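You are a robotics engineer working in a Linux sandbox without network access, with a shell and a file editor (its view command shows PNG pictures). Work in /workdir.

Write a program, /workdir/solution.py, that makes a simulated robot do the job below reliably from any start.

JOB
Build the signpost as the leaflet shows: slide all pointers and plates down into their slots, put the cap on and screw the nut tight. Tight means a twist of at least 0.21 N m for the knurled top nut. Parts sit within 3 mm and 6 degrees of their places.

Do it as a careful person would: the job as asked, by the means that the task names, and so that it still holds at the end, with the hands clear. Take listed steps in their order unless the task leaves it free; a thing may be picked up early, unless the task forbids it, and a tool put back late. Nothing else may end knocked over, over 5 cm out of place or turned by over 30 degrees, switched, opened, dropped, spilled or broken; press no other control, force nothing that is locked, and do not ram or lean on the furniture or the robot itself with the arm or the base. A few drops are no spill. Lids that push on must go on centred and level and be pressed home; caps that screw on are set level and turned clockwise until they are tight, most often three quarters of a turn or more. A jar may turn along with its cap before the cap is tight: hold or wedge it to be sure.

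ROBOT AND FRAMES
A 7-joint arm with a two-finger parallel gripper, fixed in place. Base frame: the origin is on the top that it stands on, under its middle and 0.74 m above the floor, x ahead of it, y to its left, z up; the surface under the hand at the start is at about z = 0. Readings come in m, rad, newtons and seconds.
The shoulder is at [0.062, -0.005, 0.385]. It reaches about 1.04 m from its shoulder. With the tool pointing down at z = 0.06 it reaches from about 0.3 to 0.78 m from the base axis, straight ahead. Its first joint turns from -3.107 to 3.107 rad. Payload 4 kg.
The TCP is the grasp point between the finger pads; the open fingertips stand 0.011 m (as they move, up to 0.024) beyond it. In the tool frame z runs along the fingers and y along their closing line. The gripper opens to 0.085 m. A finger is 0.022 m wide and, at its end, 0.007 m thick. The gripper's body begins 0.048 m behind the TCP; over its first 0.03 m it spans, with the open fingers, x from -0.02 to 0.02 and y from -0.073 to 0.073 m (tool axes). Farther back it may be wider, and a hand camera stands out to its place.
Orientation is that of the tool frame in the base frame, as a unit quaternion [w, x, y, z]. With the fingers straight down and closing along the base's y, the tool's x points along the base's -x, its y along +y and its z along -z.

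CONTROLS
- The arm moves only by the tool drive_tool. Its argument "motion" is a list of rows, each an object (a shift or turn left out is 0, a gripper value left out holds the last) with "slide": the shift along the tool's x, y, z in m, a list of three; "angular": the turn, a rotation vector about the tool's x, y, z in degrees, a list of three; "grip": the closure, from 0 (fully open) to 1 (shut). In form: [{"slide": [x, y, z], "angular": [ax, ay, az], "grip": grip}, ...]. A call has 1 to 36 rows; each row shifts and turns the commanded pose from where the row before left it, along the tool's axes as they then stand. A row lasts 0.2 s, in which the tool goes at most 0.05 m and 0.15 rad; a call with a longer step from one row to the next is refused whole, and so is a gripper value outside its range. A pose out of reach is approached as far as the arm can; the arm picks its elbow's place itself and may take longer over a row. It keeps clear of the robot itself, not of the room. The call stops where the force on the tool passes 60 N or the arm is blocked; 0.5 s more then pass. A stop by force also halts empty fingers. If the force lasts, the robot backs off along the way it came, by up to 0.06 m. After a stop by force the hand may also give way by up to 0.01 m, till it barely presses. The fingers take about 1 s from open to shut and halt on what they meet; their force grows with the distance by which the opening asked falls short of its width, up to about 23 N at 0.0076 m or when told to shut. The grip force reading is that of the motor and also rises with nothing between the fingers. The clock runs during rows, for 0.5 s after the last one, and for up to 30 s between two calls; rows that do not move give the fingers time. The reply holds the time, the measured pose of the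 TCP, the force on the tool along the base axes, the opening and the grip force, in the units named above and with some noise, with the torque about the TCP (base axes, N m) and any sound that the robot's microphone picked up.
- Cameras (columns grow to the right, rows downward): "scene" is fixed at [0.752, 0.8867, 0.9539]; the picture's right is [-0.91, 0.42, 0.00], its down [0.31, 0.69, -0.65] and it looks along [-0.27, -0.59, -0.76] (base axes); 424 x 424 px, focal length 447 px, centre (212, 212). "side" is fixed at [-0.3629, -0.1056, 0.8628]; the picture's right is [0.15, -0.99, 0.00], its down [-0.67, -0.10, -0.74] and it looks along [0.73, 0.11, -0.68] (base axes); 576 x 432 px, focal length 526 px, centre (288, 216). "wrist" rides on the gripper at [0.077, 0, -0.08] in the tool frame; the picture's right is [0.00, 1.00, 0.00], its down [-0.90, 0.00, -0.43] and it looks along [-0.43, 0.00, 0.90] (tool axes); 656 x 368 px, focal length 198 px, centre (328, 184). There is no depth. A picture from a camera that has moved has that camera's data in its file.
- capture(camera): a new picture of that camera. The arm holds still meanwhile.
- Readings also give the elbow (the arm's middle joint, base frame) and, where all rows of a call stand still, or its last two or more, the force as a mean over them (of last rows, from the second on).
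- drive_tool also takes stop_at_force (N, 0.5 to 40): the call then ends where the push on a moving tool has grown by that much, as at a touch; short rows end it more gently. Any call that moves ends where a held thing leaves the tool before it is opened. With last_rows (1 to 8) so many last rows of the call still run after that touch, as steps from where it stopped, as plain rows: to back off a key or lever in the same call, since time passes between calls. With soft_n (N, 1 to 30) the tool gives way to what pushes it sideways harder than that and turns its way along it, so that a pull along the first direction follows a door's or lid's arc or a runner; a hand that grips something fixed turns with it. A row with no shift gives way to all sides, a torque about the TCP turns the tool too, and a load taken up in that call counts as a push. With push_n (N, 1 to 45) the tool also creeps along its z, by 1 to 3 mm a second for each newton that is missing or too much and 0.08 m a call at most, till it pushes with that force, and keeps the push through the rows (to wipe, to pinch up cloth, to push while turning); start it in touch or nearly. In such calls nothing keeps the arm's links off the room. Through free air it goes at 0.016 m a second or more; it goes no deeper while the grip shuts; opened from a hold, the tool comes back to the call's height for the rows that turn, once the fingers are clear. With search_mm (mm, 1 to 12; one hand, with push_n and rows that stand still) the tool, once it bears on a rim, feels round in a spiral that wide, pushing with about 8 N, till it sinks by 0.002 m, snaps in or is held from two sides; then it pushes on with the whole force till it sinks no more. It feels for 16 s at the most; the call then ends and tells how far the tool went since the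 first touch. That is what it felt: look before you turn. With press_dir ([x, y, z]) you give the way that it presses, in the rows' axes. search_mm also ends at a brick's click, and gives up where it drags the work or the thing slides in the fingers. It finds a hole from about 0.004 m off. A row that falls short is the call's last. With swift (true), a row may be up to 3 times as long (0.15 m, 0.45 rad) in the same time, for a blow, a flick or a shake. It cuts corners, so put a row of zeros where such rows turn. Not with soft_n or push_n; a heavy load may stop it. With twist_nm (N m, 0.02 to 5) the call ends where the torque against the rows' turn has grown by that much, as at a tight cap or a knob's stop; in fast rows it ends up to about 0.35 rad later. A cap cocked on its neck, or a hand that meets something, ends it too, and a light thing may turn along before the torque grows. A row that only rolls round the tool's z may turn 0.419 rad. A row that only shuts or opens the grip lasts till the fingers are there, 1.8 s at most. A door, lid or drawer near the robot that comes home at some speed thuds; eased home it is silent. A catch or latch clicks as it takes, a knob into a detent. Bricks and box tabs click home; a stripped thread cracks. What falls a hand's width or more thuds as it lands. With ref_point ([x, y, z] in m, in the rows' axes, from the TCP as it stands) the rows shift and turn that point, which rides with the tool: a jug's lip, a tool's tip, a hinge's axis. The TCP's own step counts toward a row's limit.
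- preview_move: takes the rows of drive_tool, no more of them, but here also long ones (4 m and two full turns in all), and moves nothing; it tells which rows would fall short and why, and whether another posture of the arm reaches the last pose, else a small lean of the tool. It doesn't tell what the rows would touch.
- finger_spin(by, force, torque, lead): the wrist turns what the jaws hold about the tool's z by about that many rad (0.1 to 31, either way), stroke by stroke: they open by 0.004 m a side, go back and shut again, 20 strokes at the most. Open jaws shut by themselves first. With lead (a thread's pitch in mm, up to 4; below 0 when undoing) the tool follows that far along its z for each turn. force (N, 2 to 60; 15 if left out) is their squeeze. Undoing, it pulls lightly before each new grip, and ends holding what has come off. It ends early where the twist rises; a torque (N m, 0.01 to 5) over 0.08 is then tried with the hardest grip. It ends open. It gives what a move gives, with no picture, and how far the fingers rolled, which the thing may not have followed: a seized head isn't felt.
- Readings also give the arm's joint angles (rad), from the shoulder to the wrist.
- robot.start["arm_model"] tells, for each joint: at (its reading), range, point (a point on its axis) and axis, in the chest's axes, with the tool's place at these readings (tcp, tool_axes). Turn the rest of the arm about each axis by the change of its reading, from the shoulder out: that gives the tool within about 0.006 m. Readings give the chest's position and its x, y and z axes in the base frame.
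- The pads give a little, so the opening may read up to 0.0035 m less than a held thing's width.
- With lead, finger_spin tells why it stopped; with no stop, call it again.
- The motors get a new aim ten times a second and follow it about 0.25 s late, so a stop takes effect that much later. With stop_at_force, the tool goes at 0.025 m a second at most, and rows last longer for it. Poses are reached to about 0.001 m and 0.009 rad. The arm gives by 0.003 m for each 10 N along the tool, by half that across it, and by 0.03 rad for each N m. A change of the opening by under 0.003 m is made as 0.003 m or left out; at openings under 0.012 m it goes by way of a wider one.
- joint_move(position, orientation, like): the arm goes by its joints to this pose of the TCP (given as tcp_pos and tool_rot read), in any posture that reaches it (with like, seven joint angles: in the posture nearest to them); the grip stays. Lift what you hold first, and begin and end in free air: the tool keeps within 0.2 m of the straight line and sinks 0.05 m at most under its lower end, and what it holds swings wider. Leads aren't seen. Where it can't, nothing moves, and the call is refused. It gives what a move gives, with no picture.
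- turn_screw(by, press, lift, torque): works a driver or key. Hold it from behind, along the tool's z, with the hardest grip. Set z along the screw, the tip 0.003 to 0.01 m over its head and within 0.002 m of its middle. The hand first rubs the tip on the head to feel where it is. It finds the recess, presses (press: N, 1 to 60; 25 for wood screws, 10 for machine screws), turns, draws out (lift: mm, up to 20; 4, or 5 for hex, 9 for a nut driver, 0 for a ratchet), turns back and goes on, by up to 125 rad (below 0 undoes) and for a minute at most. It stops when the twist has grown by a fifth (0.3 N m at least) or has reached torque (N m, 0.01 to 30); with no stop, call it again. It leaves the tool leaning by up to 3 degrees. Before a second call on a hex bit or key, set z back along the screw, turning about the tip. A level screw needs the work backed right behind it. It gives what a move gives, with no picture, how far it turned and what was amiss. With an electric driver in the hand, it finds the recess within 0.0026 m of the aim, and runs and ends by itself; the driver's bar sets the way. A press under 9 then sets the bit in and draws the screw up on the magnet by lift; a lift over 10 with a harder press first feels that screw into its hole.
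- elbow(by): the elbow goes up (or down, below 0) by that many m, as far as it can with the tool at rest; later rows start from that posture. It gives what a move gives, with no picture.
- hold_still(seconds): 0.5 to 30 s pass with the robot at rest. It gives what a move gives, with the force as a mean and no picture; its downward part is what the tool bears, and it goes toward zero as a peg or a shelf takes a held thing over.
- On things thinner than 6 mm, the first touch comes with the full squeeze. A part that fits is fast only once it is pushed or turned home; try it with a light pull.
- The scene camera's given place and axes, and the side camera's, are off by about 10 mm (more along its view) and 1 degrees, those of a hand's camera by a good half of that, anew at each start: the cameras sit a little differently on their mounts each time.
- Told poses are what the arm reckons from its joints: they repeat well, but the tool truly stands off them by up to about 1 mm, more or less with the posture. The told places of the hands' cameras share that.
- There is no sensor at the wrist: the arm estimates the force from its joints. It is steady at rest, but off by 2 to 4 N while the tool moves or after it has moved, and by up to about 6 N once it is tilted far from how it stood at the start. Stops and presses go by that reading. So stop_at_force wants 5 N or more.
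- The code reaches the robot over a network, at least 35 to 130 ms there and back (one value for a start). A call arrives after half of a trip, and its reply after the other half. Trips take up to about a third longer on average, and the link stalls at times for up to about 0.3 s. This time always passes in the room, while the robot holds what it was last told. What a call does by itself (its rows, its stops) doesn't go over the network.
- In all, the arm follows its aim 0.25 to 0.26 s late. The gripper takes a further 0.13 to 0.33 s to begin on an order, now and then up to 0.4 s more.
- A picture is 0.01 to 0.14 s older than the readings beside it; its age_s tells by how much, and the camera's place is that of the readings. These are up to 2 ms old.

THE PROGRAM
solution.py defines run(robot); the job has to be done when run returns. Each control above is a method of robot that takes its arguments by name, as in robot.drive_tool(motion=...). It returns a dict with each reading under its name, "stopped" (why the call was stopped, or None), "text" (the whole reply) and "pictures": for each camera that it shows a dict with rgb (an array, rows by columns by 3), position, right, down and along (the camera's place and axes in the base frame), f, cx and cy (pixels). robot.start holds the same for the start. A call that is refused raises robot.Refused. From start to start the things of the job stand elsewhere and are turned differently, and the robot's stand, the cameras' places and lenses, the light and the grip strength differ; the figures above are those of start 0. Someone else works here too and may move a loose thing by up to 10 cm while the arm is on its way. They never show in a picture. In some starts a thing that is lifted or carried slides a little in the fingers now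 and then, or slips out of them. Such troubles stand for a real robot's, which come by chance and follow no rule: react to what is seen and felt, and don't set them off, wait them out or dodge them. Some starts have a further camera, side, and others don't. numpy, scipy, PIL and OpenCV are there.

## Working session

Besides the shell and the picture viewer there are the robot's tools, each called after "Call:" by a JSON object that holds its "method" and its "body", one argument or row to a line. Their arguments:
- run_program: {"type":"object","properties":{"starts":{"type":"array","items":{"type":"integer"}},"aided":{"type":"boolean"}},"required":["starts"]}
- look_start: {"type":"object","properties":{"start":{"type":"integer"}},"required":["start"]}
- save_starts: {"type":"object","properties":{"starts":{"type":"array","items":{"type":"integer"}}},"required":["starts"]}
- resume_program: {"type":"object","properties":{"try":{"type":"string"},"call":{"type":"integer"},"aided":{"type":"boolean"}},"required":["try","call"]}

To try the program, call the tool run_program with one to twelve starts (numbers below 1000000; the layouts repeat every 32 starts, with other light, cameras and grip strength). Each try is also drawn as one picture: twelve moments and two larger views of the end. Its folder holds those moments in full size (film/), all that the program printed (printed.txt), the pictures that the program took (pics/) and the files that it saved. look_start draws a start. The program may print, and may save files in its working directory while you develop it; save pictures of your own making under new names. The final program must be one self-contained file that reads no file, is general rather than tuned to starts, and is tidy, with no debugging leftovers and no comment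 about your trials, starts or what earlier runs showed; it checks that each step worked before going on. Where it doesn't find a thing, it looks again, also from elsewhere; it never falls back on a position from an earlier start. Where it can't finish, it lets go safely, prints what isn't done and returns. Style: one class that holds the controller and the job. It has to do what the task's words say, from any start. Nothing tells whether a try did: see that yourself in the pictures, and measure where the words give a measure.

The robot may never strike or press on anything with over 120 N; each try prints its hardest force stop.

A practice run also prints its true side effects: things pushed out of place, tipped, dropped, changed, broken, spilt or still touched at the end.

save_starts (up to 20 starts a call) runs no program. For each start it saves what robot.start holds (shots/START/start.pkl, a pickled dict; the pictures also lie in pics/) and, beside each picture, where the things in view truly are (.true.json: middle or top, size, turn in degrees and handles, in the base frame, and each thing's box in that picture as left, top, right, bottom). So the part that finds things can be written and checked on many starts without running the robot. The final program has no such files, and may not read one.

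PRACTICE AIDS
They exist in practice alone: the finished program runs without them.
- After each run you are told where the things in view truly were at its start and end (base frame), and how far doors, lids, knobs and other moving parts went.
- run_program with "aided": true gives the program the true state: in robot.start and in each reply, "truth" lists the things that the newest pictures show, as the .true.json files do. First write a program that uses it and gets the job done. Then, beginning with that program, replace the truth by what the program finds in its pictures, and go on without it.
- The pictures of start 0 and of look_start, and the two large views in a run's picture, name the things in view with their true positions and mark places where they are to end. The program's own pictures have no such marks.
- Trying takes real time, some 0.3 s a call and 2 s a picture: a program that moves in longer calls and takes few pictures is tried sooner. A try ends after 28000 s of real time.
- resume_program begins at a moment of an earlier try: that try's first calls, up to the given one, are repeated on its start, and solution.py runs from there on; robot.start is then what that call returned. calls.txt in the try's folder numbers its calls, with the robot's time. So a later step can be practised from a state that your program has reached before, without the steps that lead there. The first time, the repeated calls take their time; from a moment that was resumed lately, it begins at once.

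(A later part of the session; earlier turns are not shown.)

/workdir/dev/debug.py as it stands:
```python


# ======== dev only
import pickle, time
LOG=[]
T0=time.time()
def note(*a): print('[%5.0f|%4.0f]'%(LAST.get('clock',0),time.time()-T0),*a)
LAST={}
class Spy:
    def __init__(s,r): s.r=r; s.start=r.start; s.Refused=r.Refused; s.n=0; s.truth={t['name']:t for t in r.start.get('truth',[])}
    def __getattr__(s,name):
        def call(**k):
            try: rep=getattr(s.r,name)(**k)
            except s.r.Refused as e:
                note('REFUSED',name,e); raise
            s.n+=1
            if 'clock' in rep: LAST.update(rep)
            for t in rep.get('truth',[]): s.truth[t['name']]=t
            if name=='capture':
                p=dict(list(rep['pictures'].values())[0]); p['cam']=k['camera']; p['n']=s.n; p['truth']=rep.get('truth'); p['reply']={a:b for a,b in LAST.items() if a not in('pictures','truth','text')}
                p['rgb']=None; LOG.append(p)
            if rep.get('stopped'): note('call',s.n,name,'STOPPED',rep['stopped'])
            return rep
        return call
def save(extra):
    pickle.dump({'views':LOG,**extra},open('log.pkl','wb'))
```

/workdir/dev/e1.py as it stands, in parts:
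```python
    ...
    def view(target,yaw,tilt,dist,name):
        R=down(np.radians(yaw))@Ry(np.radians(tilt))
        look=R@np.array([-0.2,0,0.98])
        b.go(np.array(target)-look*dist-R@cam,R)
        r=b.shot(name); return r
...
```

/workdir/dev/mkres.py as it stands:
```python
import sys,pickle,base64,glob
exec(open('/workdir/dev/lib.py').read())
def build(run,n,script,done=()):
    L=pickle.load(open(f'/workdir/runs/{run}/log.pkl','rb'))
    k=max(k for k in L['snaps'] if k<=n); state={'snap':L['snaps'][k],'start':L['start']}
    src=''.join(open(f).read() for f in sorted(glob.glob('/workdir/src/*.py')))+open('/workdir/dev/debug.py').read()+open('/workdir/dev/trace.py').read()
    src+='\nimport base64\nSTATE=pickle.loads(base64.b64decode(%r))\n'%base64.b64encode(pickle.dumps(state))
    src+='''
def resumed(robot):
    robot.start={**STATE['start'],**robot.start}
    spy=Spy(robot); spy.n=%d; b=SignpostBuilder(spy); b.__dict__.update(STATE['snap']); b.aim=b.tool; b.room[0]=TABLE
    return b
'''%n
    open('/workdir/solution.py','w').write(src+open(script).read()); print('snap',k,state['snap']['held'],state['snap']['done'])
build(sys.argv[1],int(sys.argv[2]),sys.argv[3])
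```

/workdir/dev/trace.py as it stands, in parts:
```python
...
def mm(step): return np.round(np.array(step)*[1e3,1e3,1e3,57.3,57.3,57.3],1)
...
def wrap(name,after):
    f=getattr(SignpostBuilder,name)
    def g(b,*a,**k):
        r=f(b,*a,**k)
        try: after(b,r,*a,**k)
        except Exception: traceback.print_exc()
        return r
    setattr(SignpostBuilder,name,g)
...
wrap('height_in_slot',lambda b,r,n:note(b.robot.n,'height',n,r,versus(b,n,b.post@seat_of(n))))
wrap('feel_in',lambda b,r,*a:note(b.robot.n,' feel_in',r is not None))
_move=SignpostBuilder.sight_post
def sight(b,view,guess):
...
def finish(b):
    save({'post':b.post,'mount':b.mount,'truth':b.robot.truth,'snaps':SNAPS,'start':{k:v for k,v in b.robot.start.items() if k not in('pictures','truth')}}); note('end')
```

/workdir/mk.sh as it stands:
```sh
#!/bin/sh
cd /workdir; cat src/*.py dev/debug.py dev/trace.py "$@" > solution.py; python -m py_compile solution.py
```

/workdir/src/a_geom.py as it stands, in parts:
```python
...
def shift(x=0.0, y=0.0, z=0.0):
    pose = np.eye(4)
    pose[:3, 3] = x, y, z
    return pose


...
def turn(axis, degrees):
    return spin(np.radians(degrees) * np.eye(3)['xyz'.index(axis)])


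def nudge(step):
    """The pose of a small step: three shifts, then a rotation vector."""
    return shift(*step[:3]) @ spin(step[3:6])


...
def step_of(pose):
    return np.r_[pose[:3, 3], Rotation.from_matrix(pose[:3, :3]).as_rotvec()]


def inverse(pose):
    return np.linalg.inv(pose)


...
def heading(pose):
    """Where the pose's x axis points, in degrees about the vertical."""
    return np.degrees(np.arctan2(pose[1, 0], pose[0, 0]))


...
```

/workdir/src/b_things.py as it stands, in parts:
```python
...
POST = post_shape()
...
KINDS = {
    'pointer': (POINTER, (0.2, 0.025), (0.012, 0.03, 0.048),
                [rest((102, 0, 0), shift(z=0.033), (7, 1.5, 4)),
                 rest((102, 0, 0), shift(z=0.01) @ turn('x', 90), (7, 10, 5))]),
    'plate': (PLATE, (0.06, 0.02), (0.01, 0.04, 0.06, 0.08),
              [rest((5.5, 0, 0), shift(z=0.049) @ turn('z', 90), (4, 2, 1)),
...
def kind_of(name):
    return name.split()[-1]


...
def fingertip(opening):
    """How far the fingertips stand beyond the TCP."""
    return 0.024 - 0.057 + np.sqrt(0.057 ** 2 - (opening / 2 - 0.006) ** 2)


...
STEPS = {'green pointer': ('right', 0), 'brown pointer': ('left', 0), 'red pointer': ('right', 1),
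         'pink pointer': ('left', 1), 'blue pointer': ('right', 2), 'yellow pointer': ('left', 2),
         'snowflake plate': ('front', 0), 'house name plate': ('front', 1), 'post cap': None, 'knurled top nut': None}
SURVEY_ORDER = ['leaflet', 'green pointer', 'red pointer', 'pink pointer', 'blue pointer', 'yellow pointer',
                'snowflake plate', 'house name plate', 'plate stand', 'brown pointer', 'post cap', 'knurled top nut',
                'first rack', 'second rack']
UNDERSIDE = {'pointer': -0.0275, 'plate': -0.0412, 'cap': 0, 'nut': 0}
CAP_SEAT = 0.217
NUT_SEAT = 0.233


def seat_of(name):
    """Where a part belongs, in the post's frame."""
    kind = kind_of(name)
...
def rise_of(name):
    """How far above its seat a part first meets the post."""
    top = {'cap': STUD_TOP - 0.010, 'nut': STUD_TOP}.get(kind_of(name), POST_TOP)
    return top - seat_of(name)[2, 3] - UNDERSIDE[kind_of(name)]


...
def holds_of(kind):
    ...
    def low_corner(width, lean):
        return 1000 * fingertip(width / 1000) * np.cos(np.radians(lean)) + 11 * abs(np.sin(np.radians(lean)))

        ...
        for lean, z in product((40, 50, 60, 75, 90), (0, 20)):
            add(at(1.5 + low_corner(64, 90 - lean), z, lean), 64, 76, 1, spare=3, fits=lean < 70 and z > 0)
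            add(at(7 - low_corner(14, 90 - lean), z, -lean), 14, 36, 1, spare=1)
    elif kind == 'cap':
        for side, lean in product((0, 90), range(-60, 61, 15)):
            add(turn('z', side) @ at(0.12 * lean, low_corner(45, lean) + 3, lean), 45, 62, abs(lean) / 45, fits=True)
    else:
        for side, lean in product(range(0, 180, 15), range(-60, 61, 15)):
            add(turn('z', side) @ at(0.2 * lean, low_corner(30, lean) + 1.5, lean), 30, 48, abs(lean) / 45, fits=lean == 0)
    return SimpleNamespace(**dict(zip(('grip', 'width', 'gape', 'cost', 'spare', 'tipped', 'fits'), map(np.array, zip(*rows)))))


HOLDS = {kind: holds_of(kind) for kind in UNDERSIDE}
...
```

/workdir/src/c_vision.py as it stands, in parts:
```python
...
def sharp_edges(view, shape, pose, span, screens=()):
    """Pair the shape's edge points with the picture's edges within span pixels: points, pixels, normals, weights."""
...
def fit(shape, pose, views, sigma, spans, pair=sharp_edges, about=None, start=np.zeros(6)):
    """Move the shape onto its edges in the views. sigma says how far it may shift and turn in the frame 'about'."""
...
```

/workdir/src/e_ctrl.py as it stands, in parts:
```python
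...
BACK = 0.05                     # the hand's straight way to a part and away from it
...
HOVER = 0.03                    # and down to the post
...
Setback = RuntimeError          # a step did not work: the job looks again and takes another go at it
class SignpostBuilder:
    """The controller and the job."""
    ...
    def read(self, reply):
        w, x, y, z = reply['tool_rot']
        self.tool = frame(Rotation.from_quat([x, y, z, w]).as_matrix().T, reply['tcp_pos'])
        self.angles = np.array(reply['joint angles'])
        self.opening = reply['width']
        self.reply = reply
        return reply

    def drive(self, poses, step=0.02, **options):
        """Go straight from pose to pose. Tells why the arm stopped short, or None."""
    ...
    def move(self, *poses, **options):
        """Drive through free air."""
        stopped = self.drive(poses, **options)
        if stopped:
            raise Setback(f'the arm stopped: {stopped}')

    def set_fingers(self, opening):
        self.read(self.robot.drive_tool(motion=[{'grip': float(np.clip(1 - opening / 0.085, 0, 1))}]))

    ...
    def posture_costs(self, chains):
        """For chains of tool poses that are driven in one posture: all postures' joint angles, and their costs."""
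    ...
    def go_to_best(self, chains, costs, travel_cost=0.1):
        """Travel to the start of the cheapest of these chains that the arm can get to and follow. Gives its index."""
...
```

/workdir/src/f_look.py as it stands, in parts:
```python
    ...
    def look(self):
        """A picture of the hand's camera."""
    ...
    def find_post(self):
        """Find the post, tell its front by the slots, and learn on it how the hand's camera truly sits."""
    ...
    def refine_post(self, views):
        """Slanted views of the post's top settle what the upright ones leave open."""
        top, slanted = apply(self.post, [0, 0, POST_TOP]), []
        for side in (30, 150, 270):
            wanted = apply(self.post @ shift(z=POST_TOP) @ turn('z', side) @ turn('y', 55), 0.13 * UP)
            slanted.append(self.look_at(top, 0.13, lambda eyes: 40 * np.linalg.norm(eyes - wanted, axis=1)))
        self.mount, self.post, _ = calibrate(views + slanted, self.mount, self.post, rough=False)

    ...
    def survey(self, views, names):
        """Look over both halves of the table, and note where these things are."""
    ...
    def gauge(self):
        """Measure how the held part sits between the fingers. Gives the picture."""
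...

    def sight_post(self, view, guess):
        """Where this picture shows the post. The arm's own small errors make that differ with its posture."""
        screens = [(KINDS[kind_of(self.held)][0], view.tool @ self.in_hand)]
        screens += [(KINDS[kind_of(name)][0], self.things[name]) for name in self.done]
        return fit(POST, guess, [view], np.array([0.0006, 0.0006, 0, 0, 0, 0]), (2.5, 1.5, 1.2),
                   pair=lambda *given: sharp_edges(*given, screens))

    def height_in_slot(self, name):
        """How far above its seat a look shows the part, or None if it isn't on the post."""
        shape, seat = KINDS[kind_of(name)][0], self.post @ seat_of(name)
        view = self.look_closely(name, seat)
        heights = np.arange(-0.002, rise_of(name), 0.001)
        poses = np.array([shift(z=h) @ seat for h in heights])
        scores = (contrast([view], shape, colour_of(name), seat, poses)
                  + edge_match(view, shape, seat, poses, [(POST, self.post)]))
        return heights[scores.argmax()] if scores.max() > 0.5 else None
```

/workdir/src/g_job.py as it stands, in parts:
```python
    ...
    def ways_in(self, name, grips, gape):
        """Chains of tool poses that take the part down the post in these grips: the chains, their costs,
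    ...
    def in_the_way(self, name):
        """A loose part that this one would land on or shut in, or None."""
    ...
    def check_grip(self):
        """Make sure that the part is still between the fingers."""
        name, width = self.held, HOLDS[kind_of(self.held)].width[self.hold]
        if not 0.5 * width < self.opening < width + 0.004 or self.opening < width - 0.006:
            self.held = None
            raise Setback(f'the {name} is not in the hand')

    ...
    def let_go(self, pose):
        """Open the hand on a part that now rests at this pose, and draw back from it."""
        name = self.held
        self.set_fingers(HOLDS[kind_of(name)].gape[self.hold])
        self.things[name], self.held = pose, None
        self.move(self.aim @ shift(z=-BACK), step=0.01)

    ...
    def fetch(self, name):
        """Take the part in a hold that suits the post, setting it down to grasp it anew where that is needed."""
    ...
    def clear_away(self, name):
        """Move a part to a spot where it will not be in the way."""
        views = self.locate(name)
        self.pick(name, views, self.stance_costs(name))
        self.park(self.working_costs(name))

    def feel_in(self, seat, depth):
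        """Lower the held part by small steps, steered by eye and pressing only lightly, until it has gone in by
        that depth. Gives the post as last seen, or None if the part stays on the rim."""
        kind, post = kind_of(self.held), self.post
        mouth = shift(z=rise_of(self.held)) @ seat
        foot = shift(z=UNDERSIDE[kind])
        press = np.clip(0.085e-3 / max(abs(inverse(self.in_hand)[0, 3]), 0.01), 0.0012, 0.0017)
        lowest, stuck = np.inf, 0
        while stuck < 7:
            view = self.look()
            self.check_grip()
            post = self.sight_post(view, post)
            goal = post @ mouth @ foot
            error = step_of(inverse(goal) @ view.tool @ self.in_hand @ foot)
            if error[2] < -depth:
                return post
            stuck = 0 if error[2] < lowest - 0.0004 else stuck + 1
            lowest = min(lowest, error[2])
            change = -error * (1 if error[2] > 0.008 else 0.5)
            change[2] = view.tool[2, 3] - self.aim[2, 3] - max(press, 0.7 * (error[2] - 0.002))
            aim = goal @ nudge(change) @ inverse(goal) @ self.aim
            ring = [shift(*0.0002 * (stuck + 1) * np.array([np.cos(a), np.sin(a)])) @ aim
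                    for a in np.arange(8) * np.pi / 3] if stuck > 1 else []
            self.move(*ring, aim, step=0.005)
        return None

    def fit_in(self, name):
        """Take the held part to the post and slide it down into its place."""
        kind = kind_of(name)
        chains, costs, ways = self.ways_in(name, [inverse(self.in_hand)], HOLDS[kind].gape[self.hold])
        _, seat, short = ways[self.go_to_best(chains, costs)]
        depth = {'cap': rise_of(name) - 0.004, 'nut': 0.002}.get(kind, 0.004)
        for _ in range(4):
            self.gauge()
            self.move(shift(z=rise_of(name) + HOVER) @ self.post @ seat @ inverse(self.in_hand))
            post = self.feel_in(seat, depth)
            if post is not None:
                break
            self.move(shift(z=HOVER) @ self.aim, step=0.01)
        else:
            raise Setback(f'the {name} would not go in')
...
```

```bash
cd /workdir && head -32 runs/018_start0/printed.txt | cut -c1-170; cat runs/018_start0/calls.txt | tail -9
```

```text
[  126|  10] 83 locate knurled top nut d[0 1 0] yaw0 tilt0/0
[  139|  23] 92  gauge (x0 z25 l0) w 0.0296 [-1.   0.   0.1 -0.  -0.6 -0. ] d[1 1 0] yaw0 tilt0/0
[  145|  33] 96  gauge (x0 z25 l0) w 0.0296 [-1.1  0.   0.3 -0.  -0.7 -0. ] d[-1  1  0] yaw0 tilt0/1
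       98 [ -0.6  -0.1  29.9  -0.   -0.1 119.8] post [0.1 0.2] lag [-0.5  0.1 -0.1] F [-0.1 -0.1 -0. ]
       100 [  0.7  -0.2  10.3  -0.   -0.1 120.3] post [0.2 0.3] lag [ 0.1 -0.1 -0.1] F [-0.2 -0.2  0.1]
       102 [  0.5  -0.1   4.4  -0.   -0.1 120.3] post [0.3 0.3] lag [ 0.7 -0.2 -0.1] F [-0.1 -0.1  0.3]
       104 [ -0.7  -0.4   3.   -0.   -0.1 119.7] post [0.2 0.4] lag [-0.3 -0.4  0.3] F [-0.2  0.1 -0.3]
       106 [  0.4   0.8   1.6  -0.   -0.1 119.8] post [0.3 0.5] lag [0.5 0.7 0.3] F [-0.1  0.3  0.3]
       108 [ -0.5  -0.    0.7   0.4   0.3 120.2] post [0.1 0.6] lag [-0.2  0.4  0.8] F [0.8 0.1 0.3]
       110 [ -0.1  -0.2  -1.4   0.2   0.2 120.2] post [0.  0.6] lag [-0.1  0.3 -0.4] F [-0.5 -0.1 -0.2]
       112 [ -0.2  -0.2  -3.1   0.2   0.2 120.2] post [-0.1  0.7] lag [-0.4  0.2 -0. ] F [-0.4 -0.4 -0.1]
       114 [ -0.   -0.5  -3.9  -0.2  -0.1 119.7] post [-0.2  0.7] lag [-0.5 -0.2  0.9] F [ 0.1 -1.6  1.5]
       116 [  0.4  -0.7  -6.   -0.3  -0.  119.7] post [-0.1  0.7] lag [-0.  -0.6 -0.4] F [-1.6 -2.3 -0.2]
       118 [  0.2  -1.1  -6.6  -0.3  -0.  120.3] post [0.1 0.6] lag [ 0.  -1.4  1.1] F [-2.1 -3.   1.1]
       120 [  0.1  -1.   -6.6  -0.1  -0.  119.9] post [0.1 0.4] lag [ 0.1 -2.   1.7] F [-1.  -4.   3.1]
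       122 [  0.2  -1.   -6.6  -0.   -0.1 119.9] post [-0.1  0.5] lag [ 0.1 -2.6  1.7] F [-1.1 -4.1  3.1]
       124 [  0.2  -1.1  -6.6  -0.2  -0.1 119.9] post [0.1 0.6] lag [ 0.2 -3.   1.7] F [-0.2 -5.6  3.6]
       126 [  0.2  -1.   -6.7   0.2   0.2 120.2] post [-0.1  0.5] lag [ 0.4 -3.5  1.6] F [ 0.4 -7.2  4.2]
       128 [  0.2  -0.9  -6.7   0.1   0.3 120.2] post [-0.1  0.4] lag [ 0.5 -3.9  1.7] F [ 0.6 -7.1  4.5]
       130 [  0.2  -0.7  -6.7   0.1   0.3 120.2] post [-0.1  0.4] lag [ 0.6 -4.2  1.7] F [ 0.5 -7.   4.5]
       132 [  0.1  -0.1  -6.5  -0.3  -0.  119.8] post [-0.1  0.5] lag [ 0.5 -3.9  1.9] F [ 0.7 -8.1  4.5]
[  171|  80] 133  feel_in False
[  171|  80] 133 [ 0.239  0.534 -0.005  1.616  0.016  0.99  -1.042] [0.5243 0.1128 0.2656]
[  205| 119] 134 clock: 205.0
tcp_pos: [0.5229, 0.1144, 0.2646]
tool_rot: [0.007, 0.921, -0.389, 0.015]
force: [0.9, 0.5, -0.1]
mean force: [0.89, 0.61, 0.09]
ft_torque: [-0.1, 0.07, 0.0]
width: 0.0447
gripper_force: 0.0
joint angles: [0.476, 0.534, 0.33, 1.646, -0.166, 0.976, -0.897]
131 168.5 s drive_tool
132 168.5 s capture
133 170.9 s drive_tool
134 205.0 s finger_spin
135 205.1 s capture
136 238.6 s finger_spin
137 238.6 s capture
138 272.2 s finger_spin
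139 272.2 s capture
```

```bash
cd /workdir && cat > dev/e10.py <<'E'
def short(r): return ' '.join(l for l in r['text'].split('\n') if not l.startswith(('chest','elbow','joint')))
def run(robot):
    b=resumed(robot); spy=b.robot; name='knurled top nut'
    try:
        for k in range(2):
            P=b.post@shift(z=b.tool[2,3])@turn('z',heading(b.tool)-heading(b.post))@turn('x',180)
            b.move(P)
            r=b.read(spy.finger_spin(by=25,force=15,torque=.3,lead=1.25)); b.aim=b.tool; note(spy.n,short(r),b.angles[6],{k:v for k,v in r.items() if k in('stopped','sound','fingers rolled')},list(r)); b.look(); note(spy.truth[name])
    except Exception: traceback.print_exc()
    finally: finish(b)
E
cp runs/018_start0/calls.txt /tmp/; python dev/mkres.py 018_start0 138 dev/e10.py
```

```text
snap 138 knurled top nut ['post cap']
```

Call:
{"method": "resume_program", "body": {
  "try": "018_start0",
  "call": 138,
  "aided": true
}}

```text
start 0: the program ran to its end; ended at 375 s after 6 calls; force stops 0; side effects: none; picture: runs/019_start0/film.png
truly, at the start (base frame, m): yellow pointer middle [0.629, 0.472, 0.028], turned 58.0 degrees; pink pointer middle [0.64, 0.182, 0.028], turned -153.0 degrees; brown pointer middle [0.802, 0.343, 0.04], turned 46.0 degrees; blue pointer middle [0.414, -0.085, 0.028], turned 130.0 degrees; red pointer middle [0.348, 0.219, 0.028], turned 56.0 degrees; green pointer middle [0.19, -0.236, 0.028], turned 133.0 degrees; snowflake plate middle [0.497, 0.251, 0.051], turned 135.0 degrees; house name plate middle [0.56, 0.315, 0.051], turned 135.0 degrees; post cap middle [0.222, 0.2, 0.008], turned -7.0 degrees; knurled top nut middle [0.306, -0.249, 0.013], turned -120.0 degrees
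truly, at the end (base frame, m): yellow pointer middle [0.629, 0.472, 0.028], turned 58.0 degrees; pink pointer middle [0.64, 0.182, 0.028], turned -153.0 degrees; brown pointer middle [0.802, 0.343, 0.04], turned 46.0 degrees; blue pointer middle [0.414, -0.085, 0.028], turned 130.0 degrees; red pointer middle [0.348, 0.219, 0.028], turned 56.0 degrees; green pointer middle [0.19, -0.236, 0.028], turned 133.0 degrees; snowflake plate middle [0.497, 0.251, 0.051], turned 135.0 degrees; house name plate middle [0.56, 0.315, 0.051], turned 135.0 degrees; post cap middle [0.524, 0.113, 0.225], turned -135.0 degrees; knurled top nut middle [0.523, 0.113, 0.246], turned -29.0 degrees; plate stand middle [0.529, 0.283, 0.013], turned -135.0 degrees; pointer stand middle [0.794, 0.334, 0.014], turned -134.0 degrees
[  337| 275] 140 clock: 337.2 tcp_pos: [0.5235, 0.1135, 0.2592] tool_rot: [0.001, 0.16, 0.987, 0.003] force: [0.3, 0.9, 1.1] mean force: [0.24, 0.88, 1.23] ft_torque: [-0.18, 0.01, -0.04] width: 0.0447 gripper_force: 0.1 fingers rolled: 15.184 strokes: 6 -3.058 {'stopped': None, 'fingers rolled': 15.184} ['stopped', 'text', 'clock', 'tcp_pos', 'tool_rot', 'force', 'mean force', 'ft_torque', 'width', 'gripper_force', 'joint angles', 'elbow', 'chest position', 'chest axes', 'fingers rolled', 'strokes', 'truth', 'pictures']
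[  337| 276] {'name': 'knurled top nut', 'centre': [0.523, 0.113, 0.246], 'size': [0.03, 0.03, 0.025], 'yaw': 176.0, 'tilt': 0, 'foot_top_z': [0.234, 0.259]}
[  374| 326] call 143 finger_spin STOPPED the twist at the wrist rose to the torque asked for
[  374| 326] 143 clock: 374.5 tcp_pos: [0.5234, 0.1137, 0.2585] tool_rot: [0.0, 0.917, -0.398, -0.003] force: [-0.7, 0.3, 1.3] mean force: [-0.84, 0.35, 1.41] ft_torque: [-0.13, -0.14, 0.03] width: 0.0447 gripper_force: 0.0 fingers rolled: 3.368 strokes: 4 stopped: the twist at the wrist rose to the torque asked for -0.846 {'stopped': 'the twist at the wrist rose to the torque asked for', 'fingers rolled': 3.368} ['stopped', 'text', 'clock', 'tcp_pos', 'tool_rot', 'force', 'mean force', 'ft_torque', 'width', 'gripper_force', 'joint angles', 'elbow', 'chest position', 'chest axes', 'fingers rolled', 'strokes', 'truth', 'pictures']
[  374| 327] {'name': 'knurled top nut', 'centre': [0.523, 0.113, 0.246], 'size': [0.03, 0.03, 0.025], 'yaw': -29.0, 'tilt': 0, 'foot_top_z': [0.233, 0.258]}
[  374| 327] end
```

```bash
cd /workdir && cat > dev/e10.py <<'E'
def short(r): return ' '.join(l for l in r['text'].split('\n') if not l.startswith(('chest','elbow','joint','tcp','tool','force','clock','gripper')))
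def run(robot):
    b=resumed(robot); spy=b.robot; name='knurled top nut'
    try:
        b.move(b.aim@turn('z',-30))
        b.set_fingers(0); 
        for k in range(9):
            r=b.read(spy.hold_still(seconds=.5)); b.look(); print(round(heading(b.tool),1),r['ft_torque'],spy.truth[name]['yaw'],r.get('sound'))
            b.move(b.aim@turn('z',4))
        b.set_fingers(.045); b.move(b.aim@turn('z',-6))
        for tq in (.4,.5,.7,1,1.5):
            r=b.read(spy.finger_spin(by=3,force=15,torque=tq,lead=1.25)); b.aim=b.tool; b.look(); note(tq,short(r),spy.truth[name]['yaw'],spy.truth[name]['foot_top_z'])
    except Exception: traceback.print_exc()
    finally: finish(b)
E
python dev/mkres.py 019_start0 143 dev/e10.py
```

```text
snap 143 knurled top nut ['post cap']
```

Call:
{"method": "resume_program", "body": {
  "try": "019_start0",
  "call": 143,
  "aided": true
}}

```text
start 0: the program ran to its end; ended at 506 s after 41 calls; force stops 0; side effects: none; picture: runs/020_start0/film.png
truly, at the start (base frame, m): yellow pointer middle [0.629, 0.472, 0.028], turned 58.0 degrees; pink pointer middle [0.64, 0.182, 0.028], turned -153.0 degrees; brown pointer middle [0.802, 0.343, 0.04], turned 46.0 degrees; blue pointer middle [0.414, -0.085, 0.028], turned 130.0 degrees; red pointer middle [0.348, 0.219, 0.028], turned 56.0 degrees; green pointer middle [0.19, -0.236, 0.028], turned 133.0 degrees; snowflake plate middle [0.497, 0.251, 0.051], turned 135.0 degrees; house name plate middle [0.56, 0.315, 0.051], turned 135.0 degrees; post cap middle [0.222, 0.2, 0.008], turned -7.0 degrees; knurled top nut middle [0.306, -0.249, 0.013], turned -120.0 degrees
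truly, at the end (base frame, m): yellow pointer middle [0.629, 0.472, 0.028], turned 58.0 degrees; pink pointer middle [0.64, 0.182, 0.028], turned -153.0 degrees; brown pointer middle [0.802, 0.343, 0.04], turned 46.0 degrees; blue pointer middle [0.414, -0.085, 0.028], turned 130.0 degrees; red pointer middle [0.348, 0.219, 0.028], turned 56.0 degrees; green pointer middle [0.19, -0.236, 0.028], turned 133.0 degrees; snowflake plate middle [0.497, 0.251, 0.051], turned 135.0 degrees; house name plate middle [0.56, 0.315, 0.051], turned 135.0 degrees; post cap middle [0.524, 0.113, 0.225], turned -135.0 degrees; knurled top nut middle [0.523, 0.113, 0.246], turned -31.0 degrees; plate stand middle [0.529, 0.283, 0.013], turned -135.0 degrees; pointer stand middle [0.794, 0.334, 0.014], turned -134.0 degrees
-16.4 [-0.23, 0.07, 0.25] -29.0 None
-20.5 [0.09, -0.4, 0.23] -29.0 None
-24.3 [-0.25, -0.07, 0.17] -30.0 None
-28.6 [-0.09, -0.15, -0.18] -30.0 None
-32.6 [-0.14, 0.19, 0.02] -30.0 None
-36.7 [-0.31, 0.02, -0.19] -30.0 None
-40.7 [-0.47, 0.03, -0.32] -30.0 None
-44.5 [0.01, -0.26, 0.05] -30.0 None
-48.1 [-0.18, 0.03, 0.31] -30.0 None
[  414| 238] 0.4 mean force: [-0.06, 0.23, 0.91] ft_torque: [-0.21, 0.0, 0.2] width: 0.0443 fingers rolled: 3.002 strokes: 3 -31.0 [0.233, 0.258]
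[  435| 268] 0.5 mean force: [0.48, 0.52, 1.01] ft_torque: [-0.08, -0.02, -0.12] width: 0.0456 fingers rolled: 3.002 strokes: 3 -31.0 [0.233, 0.258]
[  462| 303] 0.7 mean force: [-0.41, -0.03, 1.35] ft_torque: [-0.1, 0.03, 0.03] width: 0.046 fingers rolled: 3.002 strokes: 3 -31.0 [0.233, 0.258]
[  488| 341] 1 mean force: [0.2, -0.1, -0.07] ft_torque: [0.01, -0.09, 0.04] width: 0.0447 fingers rolled: 3.002 strokes: 3 -31.0 [0.233, 0.258]
[  506| 365] 1.5 mean force: [0.34, 0.01, 0.47] ft_torque: [0.03, 0.04, -0.02] width: 0.0443 fingers rolled: 3.002 strokes: 2 -31.0 [0.233, 0.258]
[  506| 365] end
```

```bash
cd /workdir && cat runs/020_start0/printed.txt | cut -c1-330
```

```text
-16.4 [-0.23, 0.07, 0.25] -29.0 None
-20.5 [0.09, -0.4, 0.23] -29.0 None
-24.3 [-0.25, -0.07, 0.17] -30.0 None
-28.6 [-0.09, -0.15, -0.18] -30.0 None
-32.6 [-0.14, 0.19, 0.02] -30.0 None
-36.7 [-0.31, 0.02, -0.19] -30.0 None
-40.7 [-0.47, 0.03, -0.32] -30.0 None
-44.5 [0.01, -0.26, 0.05] -30.0 None
-48.1 [-0.18, 0.03, 0.31] -30.0 None
[  414| 238] 0.4 mean force: [-0.06, 0.23, 0.91] ft_torque: [-0.21, 0.0, 0.2] width: 0.0443 fingers rolled: 3.002 strokes: 3 -31.0 [0.233, 0.258]
[  435| 268] 0.5 mean force: [0.48, 0.52, 1.01] ft_torque: [-0.08, -0.02, -0.12] width: 0.0456 fingers rolled: 3.002 strokes: 3 -31.0 [0.233, 0.258]
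[  462| 303] 0.7 mean force: [-0.41, -0.03, 1.35] ft_torque: [-0.1, 0.03, 0.03] width: 0.046 fingers rolled: 3.002 strokes: 3 -31.0 [0.233, 0.258]
[  488| 341] 1 mean force: [0.2, -0.1, -0.07] ft_torque: [0.01, -0.09, 0.04] width: 0.0447 fingers rolled: 3.002 strokes: 3 -31.0 [0.233, 0.258]
[  506| 365] 1.5 mean force: [0.34, 0.01, 0.47] ft_torque: [0.03, 0.04, -0.02] width: 0.0443 fingers rolled: 3.002 strokes: 2 -31.0 [0.233, 0.258]
[  506| 365] end
```

```bash
cd /workdir && python - <<'E'
p='src/g_job.py'; s=open(p).read()
a=s.index('    def feel_in(')
s=s[:a]+'''    def feel_in(self, seat, depth):
        """Lower the held part by small steps, steered by eye and pressing only lightly, until it has gone in by
        that depth. Tells whether it has."""
        kind = kind_of(self.held)
        mouth, foot = shift(z=rise_of(self.held)) @ seat, shift(z=UNDERSIDE[kind])
        press = np.clip(0.085e-3 / max(abs(inverse(self.in_hand)[0, 3]), 0.01), 0.0012, 0.0017)
        sightings, lowest, stuck = [], np.inf, 0
        while stuck < 7:
            if len(sightings) < 3:
                sightings.append(self.sight_post(self.look()))
            goal = shift(*np.mean(sightings, 0)) @ self.post @ mouth @ foot
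            error = step_of(inverse(goal) @ self.tool @ self.in_hand @ foot)
            if error[2] < -depth:
                return True
            stuck = 0 if error[2] < lowest - 0.0004 else stuck + 1
            lowest = min(lowest, error[2])
            lead = (self.aim[:3, 3] - self.tool[:3, 3]) @ goal[:3, :3]
            change = -error * (1 if error[2] > 0.008 else 0.5)
            if error[2] < 0.002:
                change[:2] = np.clip(change[:2] + lead[:2], -0.001, 0.001) - lead[:2]
            change[2] = -lead[2] - max(press, 0.7 * (error[2] - 0.002))
            aim = goal @ nudge(change) @ inverse(goal) @ self.aim
            ring = [shift(*0.0003 * stuck * np.array([np.cos(a), np.sin(a)])) @ aim
                    for a in np.arange(8) * np.pi / 3] if stuck > 1 else []
            self.move(*ring, aim, step=0.005)
            self.check_grip()
        return False

    def fit_in(self, name):
        """Take the held part to the post and slide it down into its place."""
        kind = kind_of(name)
        chains, costs, ways = self.ways_in(name, [inverse(self.in_hand)], HOLDS[kind].gape[self.hold])
        _, seat, short = ways[self.go_to_best(chains, costs)]
        for _ in range(4):
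            self.gauge()
            self.move(shift(z=rise_of(name) + HOVER) @ self.post @ seat @ inverse(self.in_hand))
            if self.feel_in(seat, {'cap': rise_of(name) - 0.002, 'nut': 0.005}.get(kind, 0.005)):
                break
            self.move(shift(z=HOVER) @ self.aim, step=0.01)
        else:
            raise Setback(f'the {name} would not go in')
        if kind == 'nut':
            short = NUT_START - NUT_SEAT
        left = (self.aim @ self.in_hand)[2, 3] - seat[2, 3] - short
        self.drive([shift(z=-left - 0.001) @ self.aim], step=0.005, stop_at_force=7)
        self.let_go(self.post @ seat)

    def screw_tight(self, name):
        """Turn the nut, which sits on the stud, down on the cap until its twist says that it is tight."""
        gape, turns = HOLDS['nut'].gape[0], 0
        for _ in range(8):
            height = max(NUT_SEAT, NUT_START - PITCH * turns) + fingertip(0.03) + 0.004
            at = np.array([self.post @ shift(z=height) @ turn('z', t) @ turn('x', 180) for t in range(0, 360, 15)])
            self.set_fingers(gape)
            self.move(shift(z=0.04) @ self.aim) if turns else None
            chains = np.stack([shift(z=0.04) @ at, at], 1)
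            angles, costs = self.posture_costs(chains)
            roll = np.abs(angles[np.arange(len(at)), costs.argmin(1), 0, 6])
            self.move(at[self.go_to_best(chains, roll)], step=0.008, stop_at_force=8)
            reply = self.read(self.robot.finger_spin(by=15, torque=TWIST, lead=1000 * PITCH))
            self.aim = self.tool
            turns += reply['fingers rolled'] / (2 * np.pi)
            if reply['stopped']:
                break
        tight = 'torque asked' in (reply['stopped'] or '')
        if tight:
            self.read(self.robot.finger_spin(by=0.5, torque=1.4 * TWIST, lead=1000 * PITCH))
            self.aim = self.tool
        self.set_fingers(gape)
        self.move(shift(z=BACK) @ self.aim)
        if not tight:
            raise Setback(f'the {name} did not come tight')

    def build(self, name):
        """One part of the leaflet's steps."""
        while self.held is None and (other := self.in_the_way(name)):
            self.clear_away(other)
        self.fetch(name)
        self.fit_in(name)
        if kind_of(name) == 'nut':
            self.screw_tight(name)
        height = self.height_in_slot(name)
        if height is None or height > 0.002:
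            raise Setback(f'the {name} is not in its place: {height}')
        self.done.append(name)

    def recover(self):
        """After a setback: get the hand into free air, and see whether it still holds its part."""
        self.drive([shift(z=0.04) @ self.aim], step=0.01, stop_at_force=10)
        if self.held:
            try:
                self.check_grip()
            except Setback:
                pass
        if not self.held:
            self.set_fingers(0.05)

    def work(self):
        views = self.find_post()
        self.survey(views, SURVEY_ORDER)
        self.refine_post(views)
        for name in STEPS:
            for _ in range(4):
                try:
                    self.build(name)
                    break
                except Setback as setback:
                    self.report(setback)
                    self.recover()
            else:
                return

    def report(self, setback):
        print(setback)
'''
open(p,'w').write(s)
p='src/f_look.py'; s=open(p).read()
a=s.index('    def sight_post('); b=s.index('    def height_in_slot(')
s=s[:a]+'''    def sight_post(self, view):
        """By how much this picture shows the post shifted: the arm's own small errors differ with its posture."""
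        screens = [(KINDS[kind_of(self.held)][0], view.tool @ self.in_hand)]
        screens += [(KINDS[kind_of(name)][0], self.things[name]) for name in self.done]
        seen = fit(POST, self.post, [view], np.array([0.0006, 0.0006, 0, 0, 0, 0]), (2.5, 1.5, 1.2),
                   pair=lambda *given: sharp_edges(*given, screens))
        return seen[:3, 3] - self.post[:3, 3]

'''+s[b:]
open(p,'w').write(s)
p='src/b_things.py'; s=open(p).read()
s=s.replace("NUT_SEAT = 0.233\n","""NUT_SEAT = 0.233
NUT_START = 0.2405              # the nut's underside where its thread first takes
PITCH = 0.00125
TWIST = 0.26                    # N m, with a margin over the 0.21 that count as tight
""")
s=s.replace("low_corner(30, lean) + 1.5, lean)","low_corner(30, lean) + 3, lean)")
open(p,'w').write(s)
p='dev/debug.py'; s=open(p).read()
s=s.replace("def note(*a): print('[%5.0f|%4.0f]'%(LAST.get('clock',0),time.time()-T0),*a)","NOTES=open('notes.txt','w')\ndef note(*a): print('[%4.0f|%4.0f]'%(LAST.get('clock',0),time.time()-T0),*a,file=NOTES,flush=True)")
s=s.replace("            if rep.get('stopped'):","            if rep.get('sound') or 'sound' in rep.get('text',''): note('call',s.n,'SOUND',[l for l in rep['text'].split('\\n') if 'sound' in l])\n            if rep.get('stopped'):")
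open(p,'w').write(s)
p='dev/trace.py'; s=open(p).read()
a=s.index('_move=SignpostBuilder.sight_post'); b=s.index('_read=')
s=s[:a]+'''IN=[None]
_feel=SignpostBuilder.feel_in
def feel(b,seat,depth):
    IN[0]=seat; IN[1:]=[[]]
    try: return _feel(b,seat,depth)
    finally:
        IN[0]=None; note(b.robot.n,'  steps',len(IN[1]),'sight',*SIGHT); SIGHT.clear()
        for l in IN[1]: print('         .',l,file=NOTES)
SignpostBuilder.feel_in=feel
SIGHT=[]
wrap('sight_post',lambda b,r,v:SIGHT.append((r@(b.post@IN[0])[:3,:3]*1000).round(1)[:2]))
def stepped(b,r):
    if IN[0] is None: return
    foot=shift(z=UNDERSIDE[kind_of(b.held)]); G=b.post@shift(z=rise_of(b.held))@IN[0]@foot
    IN[1].append('%d %s lag%s F%s'%(b.robot.n,mm(step_of(inverse(G)@b.tool@b.in_hand@foot)),((b.tool[:3,3]-b.aim[:3,3])@G[:3,:3]*1000).round(1),(np.array(b.reply['force'])@G[:3,:3]).round(1)))
wrap('check_grip',stepped)
SignpostBuilder.report=lambda b,e:note(b.robot.n,'SETBACK',e,'@',' '.join(f.name for f in traceback.extract_tb(e.__traceback__) if f.name not in('g','feel')))
wrap('park',lambda b,r,w:note(b.robot.n,' parked'))
wrap('in_the_way',lambda b,r,n:r and note(b.robot.n,'in the way of',n,':',r))
'''+s[b:]
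s=s.replace("wrap('feel_in',lambda b,r,*a:note(b.robot.n,' feel_in',r is not None))\n","").replace("traceback.print_exc()","note(traceback.format_exc())")
s=s.replace("note('end')","note('end',len(b.done))")
open(p,'w').write(s)
E
cat > dev/full.py <<'E'
def run(robot):
    b=SignpostBuilder(Spy(robot))
    try: b.work()
    except Exception: note(traceback.format_exc())
    finally: finish(b)
E
./mk.sh dev/full.py
```

```text
(no output)
```

Call:
{"method": "run_program", "body": {
  "starts": [0,1,2,4,7,8],
  "aided": true
}}

```text
start 0: the program ran to its end; ended at 926 s after 468 calls; force stops 0; side effects: none; picture: runs/021_start0/film.png
truly, at the start (base frame, m): yellow pointer middle [0.629, 0.472, 0.028], turned 58.0 degrees; pink pointer middle [0.64, 0.182, 0.028], turned -153.0 degrees; brown pointer middle [0.802, 0.343, 0.04], turned 46.0 degrees; blue pointer middle [0.414, -0.085, 0.028], turned 130.0 degrees; red pointer middle [0.348, 0.219, 0.028], turned 56.0 degrees; green pointer middle [0.19, -0.236, 0.028], turned 133.0 degrees; snowflake plate middle [0.497, 0.251, 0.051], turned 135.0 degrees; house name plate middle [0.56, 0.315, 0.051], turned 135.0 degrees; post cap middle [0.222, 0.2, 0.008], turned -7.0 degrees; knurled top nut middle [0.306, -0.249, 0.013], turned -120.0 degrees
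truly, at the end (base frame, m): yellow pointer middle [0.603, 0.194, 0.186], turned 45.0 degrees; pink pointer middle [0.604, 0.194, 0.131], turned 45.0 degrees; brown pointer middle [0.604, 0.193, 0.076], turned 45.0 degrees; blue pointer middle [0.443, 0.033, 0.186], turned -135.0 degrees; red pointer middle [0.443, 0.032, 0.131], turned -135.0 degrees; green pointer middle [0.443, 0.033, 0.076], turned -135.0 degrees; snowflake plate middle [0.511, 0.126, 0.091], turned 135.0 degrees; house name plate middle [0.511, 0.125, 0.174], turned 135.0 degrees; post cap middle [0.523, 0.114, 0.225], turned -45.0 degrees; knurled top nut middle [0.523, 0.113, 0.246], turned -59.0 degrees; plate stand middle [0.529, 0.283, 0.013], turned -135.0 degrees

start 1: the program ran to its end; ended at 319 s after 149 calls; force stops 1, the hardest at 64 N; side effects: none; picture: runs/021_start1/film.png
truly, at the start (base frame, m): yellow pointer middle [0.153, 0.233, 0.033], turned -93.0 degrees; pink pointer middle [0.06, 0.44, 0.04], turned -166.0 degrees; brown pointer middle [0.073, 0.387, 0.04], turned -166.0 degrees; blue pointer middle [0.767, 0.285, 0.04], turned -150.0 degrees; red pointer middle [0.746, 0.156, 0.028], turned -164.0 degrees; green pointer middle [0.765, 0.442, 0.028], turned 13.0 degrees; snowflake plate middle [0.376, 0.349, 0.051], turned -69.0 degrees; house name plate middle [0.292, 0.317, 0.051], turned -69.0 degrees; post cap middle [0.523, 0.224, 0.008], turned 108.0 degrees; knurled top nut middle [0.429, 0.233, 0.013], turned 101.0 degrees
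truly, at the end (base frame, m): yellow pointer middle [0.153, 0.233, 0.033], turned -93.0 degrees; pink pointer middle [0.06, 0.44, 0.04], turned -166.0 degrees; brown pointer middle [0.073, 0.387, 0.04], turned -166.0 degrees; blue pointer middle [0.767, 0.285, 0.04], turned -150.0 degrees; red pointer middle [0.746, 0.156, 0.028], turned -164.0 degrees; green pointer middle [0.615, 0.34, 0.228], turned 0.0 degrees; snowflake plate middle [0.376, 0.349, 0.051], turned -69.0 degrees; house name plate middle [0.292, 0.317, 0.051], turned -69.0 degrees; post cap middle [0.523, 0.224, 0.008], turned 108.0 degrees; knurled top nut middle [0.429, 0.233, 0.013], turned 101.0 degrees; plate stand middle [0.334, 0.333, 0.013], turned 21.0 degrees; leaflet middle [0.741, 0.605, 0.133], turned -3.0 degrees; pointer stand middle [0.831, 0.313, 0.014], turned 1.0 degrees

start 2: the program ran to its end; ended at 454 s after 234 calls; force stops 1, the hardest at 60 N; side effects: none; picture: runs/021_start2/film.png
truly, at the start (base frame, m): yellow pointer middle [0.407, 0.132, 0.028], turned 173.0 degrees; pink pointer middle [0.226, -0.003, 0.04], turned -73.0 degrees; brown pointer middle [0.219, 0.216, 0.028], turned 119.0 degrees; blue pointer middle [0.239, 0.606, 0.028], turned -165.0 degrees; red pointer middle [0.4, 0.774, 0.04], turned 89.0 degrees; green pointer middle [0.156, 0.763, 0.028], turned 59.0 degrees; snowflake plate middle [0.391, 0.317, 0.051], turned 12.0 degrees; house name plate middle [0.41, 0.229, 0.051], turned 12.0 degrees; post cap middle [0.226, 0.512, 0.008], turned -67.0 degrees; knurled top nut middle [0.408, 0.483, 0.013], turned -33.0 degrees
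truly, at the end (base frame, m): yellow pointer middle [0.407, 0.132, 0.028], turned 173.0 degrees; pink pointer middle [0.227, -0.008, 0.04], turned -73.0 degrees; brown pointer middle [0.26, 0.286, 0.076], turned -90.0 degrees; blue pointer middle [0.558, 0.453, 0.028], turned 120.0 degrees; red pointer middle [0.4, 0.774, 0.04], turned 89.0 degrees; green pointer middle [0.26, 0.514, 0.076], turned 90.0 degrees; snowflake plate middle [0.391, 0.317, 0.051], turned 12.0 degrees; house name plate middle [0.41, 0.229, 0.051], turned 12.0 degrees; post cap middle [0.226, 0.512, 0.008], turned -67.0 degrees; knurled top nut middle [0.408, 0.483, 0.013], turned -33.0 degrees; pointer stand middle [0.344, 0.763, 0.014], turned 89.0 degrees; leaflet middle [-0.056, 0.756, 0.133], turned 93.0 degrees

start 4: the program ran to its end; ended at 1305 s after 645 calls; force stops 0; side effects: none; picture: runs/021_start4/film.png
truly, at the start (base frame, m): yellow pointer middle [0.513, 0.064, 0.028], turned 134.0 degrees; pink pointer middle [0.312, 0.441, 0.034], turned 10.0 degrees; brown pointer middle [0.358, 0.029, 0.04], turned -96.0 degrees; blue pointer middle [0.267, 0.755, 0.04], turned 84.0 degrees; red pointer middle [0.424, 0.721, 0.028], turned 71.0 degrees; green pointer middle [0.313, 0.532, 0.028], turned -19.0 degrees; snowflake plate middle [0.448, 0.327, 0.051], turned 1.0 degrees; house name plate middle [0.448, 0.237, 0.051], turned 1.0 degrees; post cap middle [0.151, 0.322, 0.008], turned 108.0 degrees; knurled top nut middle [0.169, 0.589, 0.013], turned 156.0 degrees
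truly, at the end (base frame, m): yellow pointer middle [0.513, 0.064, 0.028], turned 134.0 degrees; pink pointer middle [0.26, 0.286, 0.131], turned -90.0 degrees; brown pointer middle [0.26, 0.286, 0.076], turned -90.0 degrees; blue pointer middle [0.407, -0.155, 0.005], turned -152.0 degrees; red pointer middle [0.26, 0.514, 0.131], turned 90.0 degrees; green pointer middle [0.261, 0.514, 0.076], turned 90.0 degrees; snowflake plate middle [0.448, 0.327, 0.051], turned 1.0 degrees; house name plate middle [0.448, 0.237, 0.051], turned 1.0 degrees; post cap middle [0.151, 0.322, 0.008], turned 108.0 degrees; knurled top nut middle [0.169, 0.589, 0.013], turned 156.0 degrees; pointer stand middle [0.359, 0.042, 0.014], turned 84.0 degrees

start 7: the program ran to its end; ended at 1039 s after 489 calls; force stops 0; side effects: none; picture: runs/021_start7/film.png
truly, at the start (base frame, m): yellow pointer middle [0.241, 0.173, 0.034], turned -176.0 degrees; pink pointer middle [0.475, 0.123, 0.04], turned 89.0 degrees; brown pointer middle [0.387, 0.197, 0.04], turned 101.0 degrees; blue pointer middle [0.353, -0.592, 0.04], turned -87.0 degrees; red pointer middle [0.299, -0.595, 0.04], turned -87.0 degrees; green pointer middle [0.148, -0.324, 0.028], turned 76.0 degrees; snowflake plate middle [0.237, -0.159, 0.051], turned -168.0 degrees; house name plate middle [0.219, -0.071, 0.051], turned -168.0 degrees; post cap middle [0.116, -0.539, 0.008], turned 47.0 degrees; knurled top nut middle [0.287, -0.402, 0.013], turned -80.0 degrees
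truly, at the end (base frame, m): yellow pointer middle [0.34, -0.086, 0.186], turned 90.0 degrees; pink pointer middle [0.34, -0.086, 0.131], turned 90.0 degrees; brown pointer middle [0.34, -0.086, 0.076], turned 90.0 degrees; blue pointer middle [0.34, -0.314, 0.186], turned -90.0 degrees; red pointer middle [0.34, -0.314, 0.131], turned -90.0 degrees; green pointer middle [0.34, -0.314, 0.076], turned -90.0 degrees; snowflake plate middle [0.323, -0.2, 0.091], turned 180.0 degrees; house name plate middle [0.323, -0.2, 0.174], turned -180.0 degrees; post cap middle [0.34, -0.2, 0.225], turned 91.0 degrees; knurled top nut middle [0.34, -0.2, 0.246], turned -25.0 degrees; plate stand middle [0.228, -0.115, 0.013], turned -78.0 degrees

start 8: the program ran to its end; ended at 959 s after 463 calls; force stops 0; side effects: none; picture: runs/021_start8/film.png
truly, at the start (base frame, m): yellow pointer middle [0.542, 0.349, 0.028], turned 104.0 degrees; pink pointer middle [0.78, 0.021, 0.028], turned 60.0 degrees; brown pointer middle [0.747, 0.174, 0.04], turned 77.0 degrees; blue pointer middle [0.245, -0.373, 0.028], turned -148.0 degrees; red pointer middle [0.407, -0.121, 0.031], turned -142.0 degrees; green pointer middle [0.281, -0.175, 0.028], turned 131.0 degrees; snowflake plate middle [0.402, 0.14, 0.051], turned 112.0 degrees; house name plate middle [0.486, 0.174, 0.051], turned 112.0 degrees; post cap middle [0.346, 0.002, 0.008], turned -145.0 degrees; knurled top nut middle [0.521, 0.041, 0.013], turned -66.0 degrees
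truly, at the end (base frame, m): yellow pointer middle [0.533, 0.052, 0.186], turned 45.0 degrees; pink pointer middle [0.533, 0.052, 0.131], turned 45.0 degrees; brown pointer middle [0.533, 0.052, 0.076], turned 45.0 degrees; blue pointer middle [0.372, -0.109, 0.186], turned -135.0 degrees; red pointer middle [0.372, -0.109, 0.131], turned -135.0 degrees; green pointer middle [0.372, -0.109, 0.076], turned -135.0 degrees; snowflake plate middle [0.44, -0.016, 0.091], turned 135.0 degrees; house name plate middle [0.441, -0.016, 0.174], turned 135.0 degrees; post cap middle [0.453, -0.028, 0.225], turned 135.0 degrees; knurled top nut middle [0.453, -0.028, 0.246], turned -68.0 degrees; plate stand middle [0.444, 0.157, 0.013], turned -158.0 degrees
```

```bash
cd /workdir; cat > nt.sh <<'E'
#!/bin/sh
grep -v '^         \.' runs/$1/notes.txt | cut -c1-${2:-210}
E
chmod +x nt.sh; ./nt.sh 021_start1 420; ./nt.sh 021_start2 | tail -22
```

```text
[  28|  38] 12 post [0.501  0.3397] 0.3 lens [-8.  -2.2  2.  -0.6 -0.2  0.1]
[  37| 113] 17 survey | leafl d[-1  3 -1] yaw0 tilt0/0 | green d[1 1 1] yaw-0 tilt0/0 | red p d[ 2 -1 -2] yaw1 tilt1/0 | pink  d[ 1 -2  1] yaw0 tilt1/0 | blue  d[ 3  1 -1] yaw0 tilt0/0 | yello d[ 2 -1  1] yaw-0 tilt4/4 | snowf d[-1  0 -5] yaw-0 tilt0/0 | house d[0 0 0] yaw0 tilt1/0 | plate d[ 1 -1  0] yaw-0 tilt0/0 | brown d[  7  -2 -10] yaw175 tilt10/0 | post  d[1 0 2] yaw-1 tilt1/0 | knurl d[2 0 0] yaw0 tilt0/0 | f
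[  79| 145] 26 post [0.501  0.3398] 0.1 lens [-7.6 -2.1  2.6 -0.5 -0.3  0.3]
[  92| 161] 32 locate green pointer d[-3  1  2] yaw0 tilt1/0
[ 114| 181] 42  gauge (x42 z25 l-10) w 0.0041 [-2.3  0.1 -0.   0.  -2.2  0. ] d[0 0 4] yaw-0 tilt4/1
[ 117| 186] 44  gauge (x42 z25 l-10) w 0.0041 [-2.5  0.2  0.3  0.  -2.   0.1] d[1 0 3] yaw0 tilt0/4
[ 126| 200] 56   steps 8 sight [-0.1  0.1] [0.2 0. ] [0.1 0.1]
[ 128| 202] call 57 drive_tool STOPPED stopped in row 5: the force on the tool changed by as much as was asked; the commanded pose now lies on the row's line, as far along as the tool got
[ 131| 204] 59  let go
[ 135| 209] 61 height green pointer 0.157 d[   0    1 -155] yaw0 tilt0/3
[ 135| 209] 61 SETBACK the green pointer is not in its place: 0.157 @ work build
[ 169| 239] 78 survey | green d[-115  190 -217] yaw174 tilt105/5
[ 190| 256] 89 survey | green d[ 456   43 -225] yaw-176 tilt41/5
[ 212| 274] 99 survey | green d[ -79   85 -223] yaw-4 tilt82/5
[ 212| 274] 99 SETBACK the green pointer was not found @ work build fetch locate
[ 240| 299] 112 survey | green d[ -10  -11 -198] yaw0 tilt3/5
[ 245| 303] call 113 joint_move STOPPED the force on the tool passed its limit at 64 N (the readings are from after the stop); the commanded pose is now the measured one
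[ 245| 303] 113 SETBACK the arm stopped: the force on the tool passed its limit at 64 N (the readings are from after the stop); the commanded pose is now the measured one @ work build fetch locate look_closely look_at go_to_free go_to_best travel
[ 285| 339] 132 survey | green d[-187  201 -218] yaw-4 tilt79/4
[ 304| 358] 142 survey | green d[ -27   68 -217] yaw0 tilt81/4
[ 315| 370] 147 SETBACK the green pointer was not found @ work build fetch locate
[ 319| 373] end 0
[ 198| 276] 90 locate brown pointer d[ 1 -2  0] yaw0 tilt2/0
[ 215| 291] 101  gauge (x42 z19 l30) w 0.0039 [-2.3 -0.  -1.3  0.   0.7 -0. ] d[1 0 0] yaw-0 tilt2/2
[ 228| 307] 105  gauge (x42 z19 l30) w 0.0039 [-4.8  0.  -1.7  0.   1.8  0. ] d[ 0 -2  3] yaw0 tilt1/5
[ 248| 332] 122   steps 13 sight [0.1 0.2] [0.2 0.3] [0.3 0.1]
[ 248| 333] call 123 drive_tool STOPPED stopped in row 3: the force on the tool changed by as much as was asked; the commanded pose now lies on the row's line, as far along as the tool got
[ 251| 336] 125  let go
[ 254| 339] 127 height brown pointer None d[-14  74  44] yaw174 tilt0/176
[ 254| 339] 127 SETBACK the brown pointer is not in its place: None @ work build
[ 275| 363] 139 locate brown pointer d[-1  0  1] yaw0 tilt5/176
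[ 298| 385] 149  gauge (x55 z19 l10) w 0.0039 [-0.5  0.   0.5  0.   0.1  0. ] d[0 0 0] yaw1 tilt4/175
[ 309| 399] 153  gauge (x55 z19 l10) w 0.0039 [-0.8 -0.   0.8  0.1 -1.   0. ] d[ 0 -1  1] yaw-0 tilt1/180
[ 322| 417] 168   steps 11 sight [0.  0.1] [0.1 0.4] [0.2 0. ]
[ 325| 420] call 169 drive_tool STOPPED stopped in row 9: the force on the tool changed by as much as was asked; the commanded pose now lies on the row's line, as far along as the tool got
[ 328| 423] 171  let go
[ 330| 424] call 172 joint_move STOPPED the force on the tool passed its limit at 60 N (the readings are from after the stop); the commanded pose is now the measured one
[ 330| 424] 172 SETBACK the arm stopped: the force on the tool passed its limit at 60 N (the readings are from after the stop); the commanded pose is now the measured one @ work build height_in_slot look_closel
[ 380| 472] 196 SETBACK the brown pointer was not found @ work build fetch locate
[ 416| 514] 213 survey | brown d[ -7   9 -46] yaw1 tilt3/179
[ 434| 535] 223 survey | brown d[-18   4 -33] yaw-1 tilt3/179
[ 450| 552] 232 survey | brown d[ -4   3 -44] yaw1 tilt2/179
[ 450| 552] 232 SETBACK the brown pointer was not found @ work build fetch locate
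[ 454| 555] end 1
```

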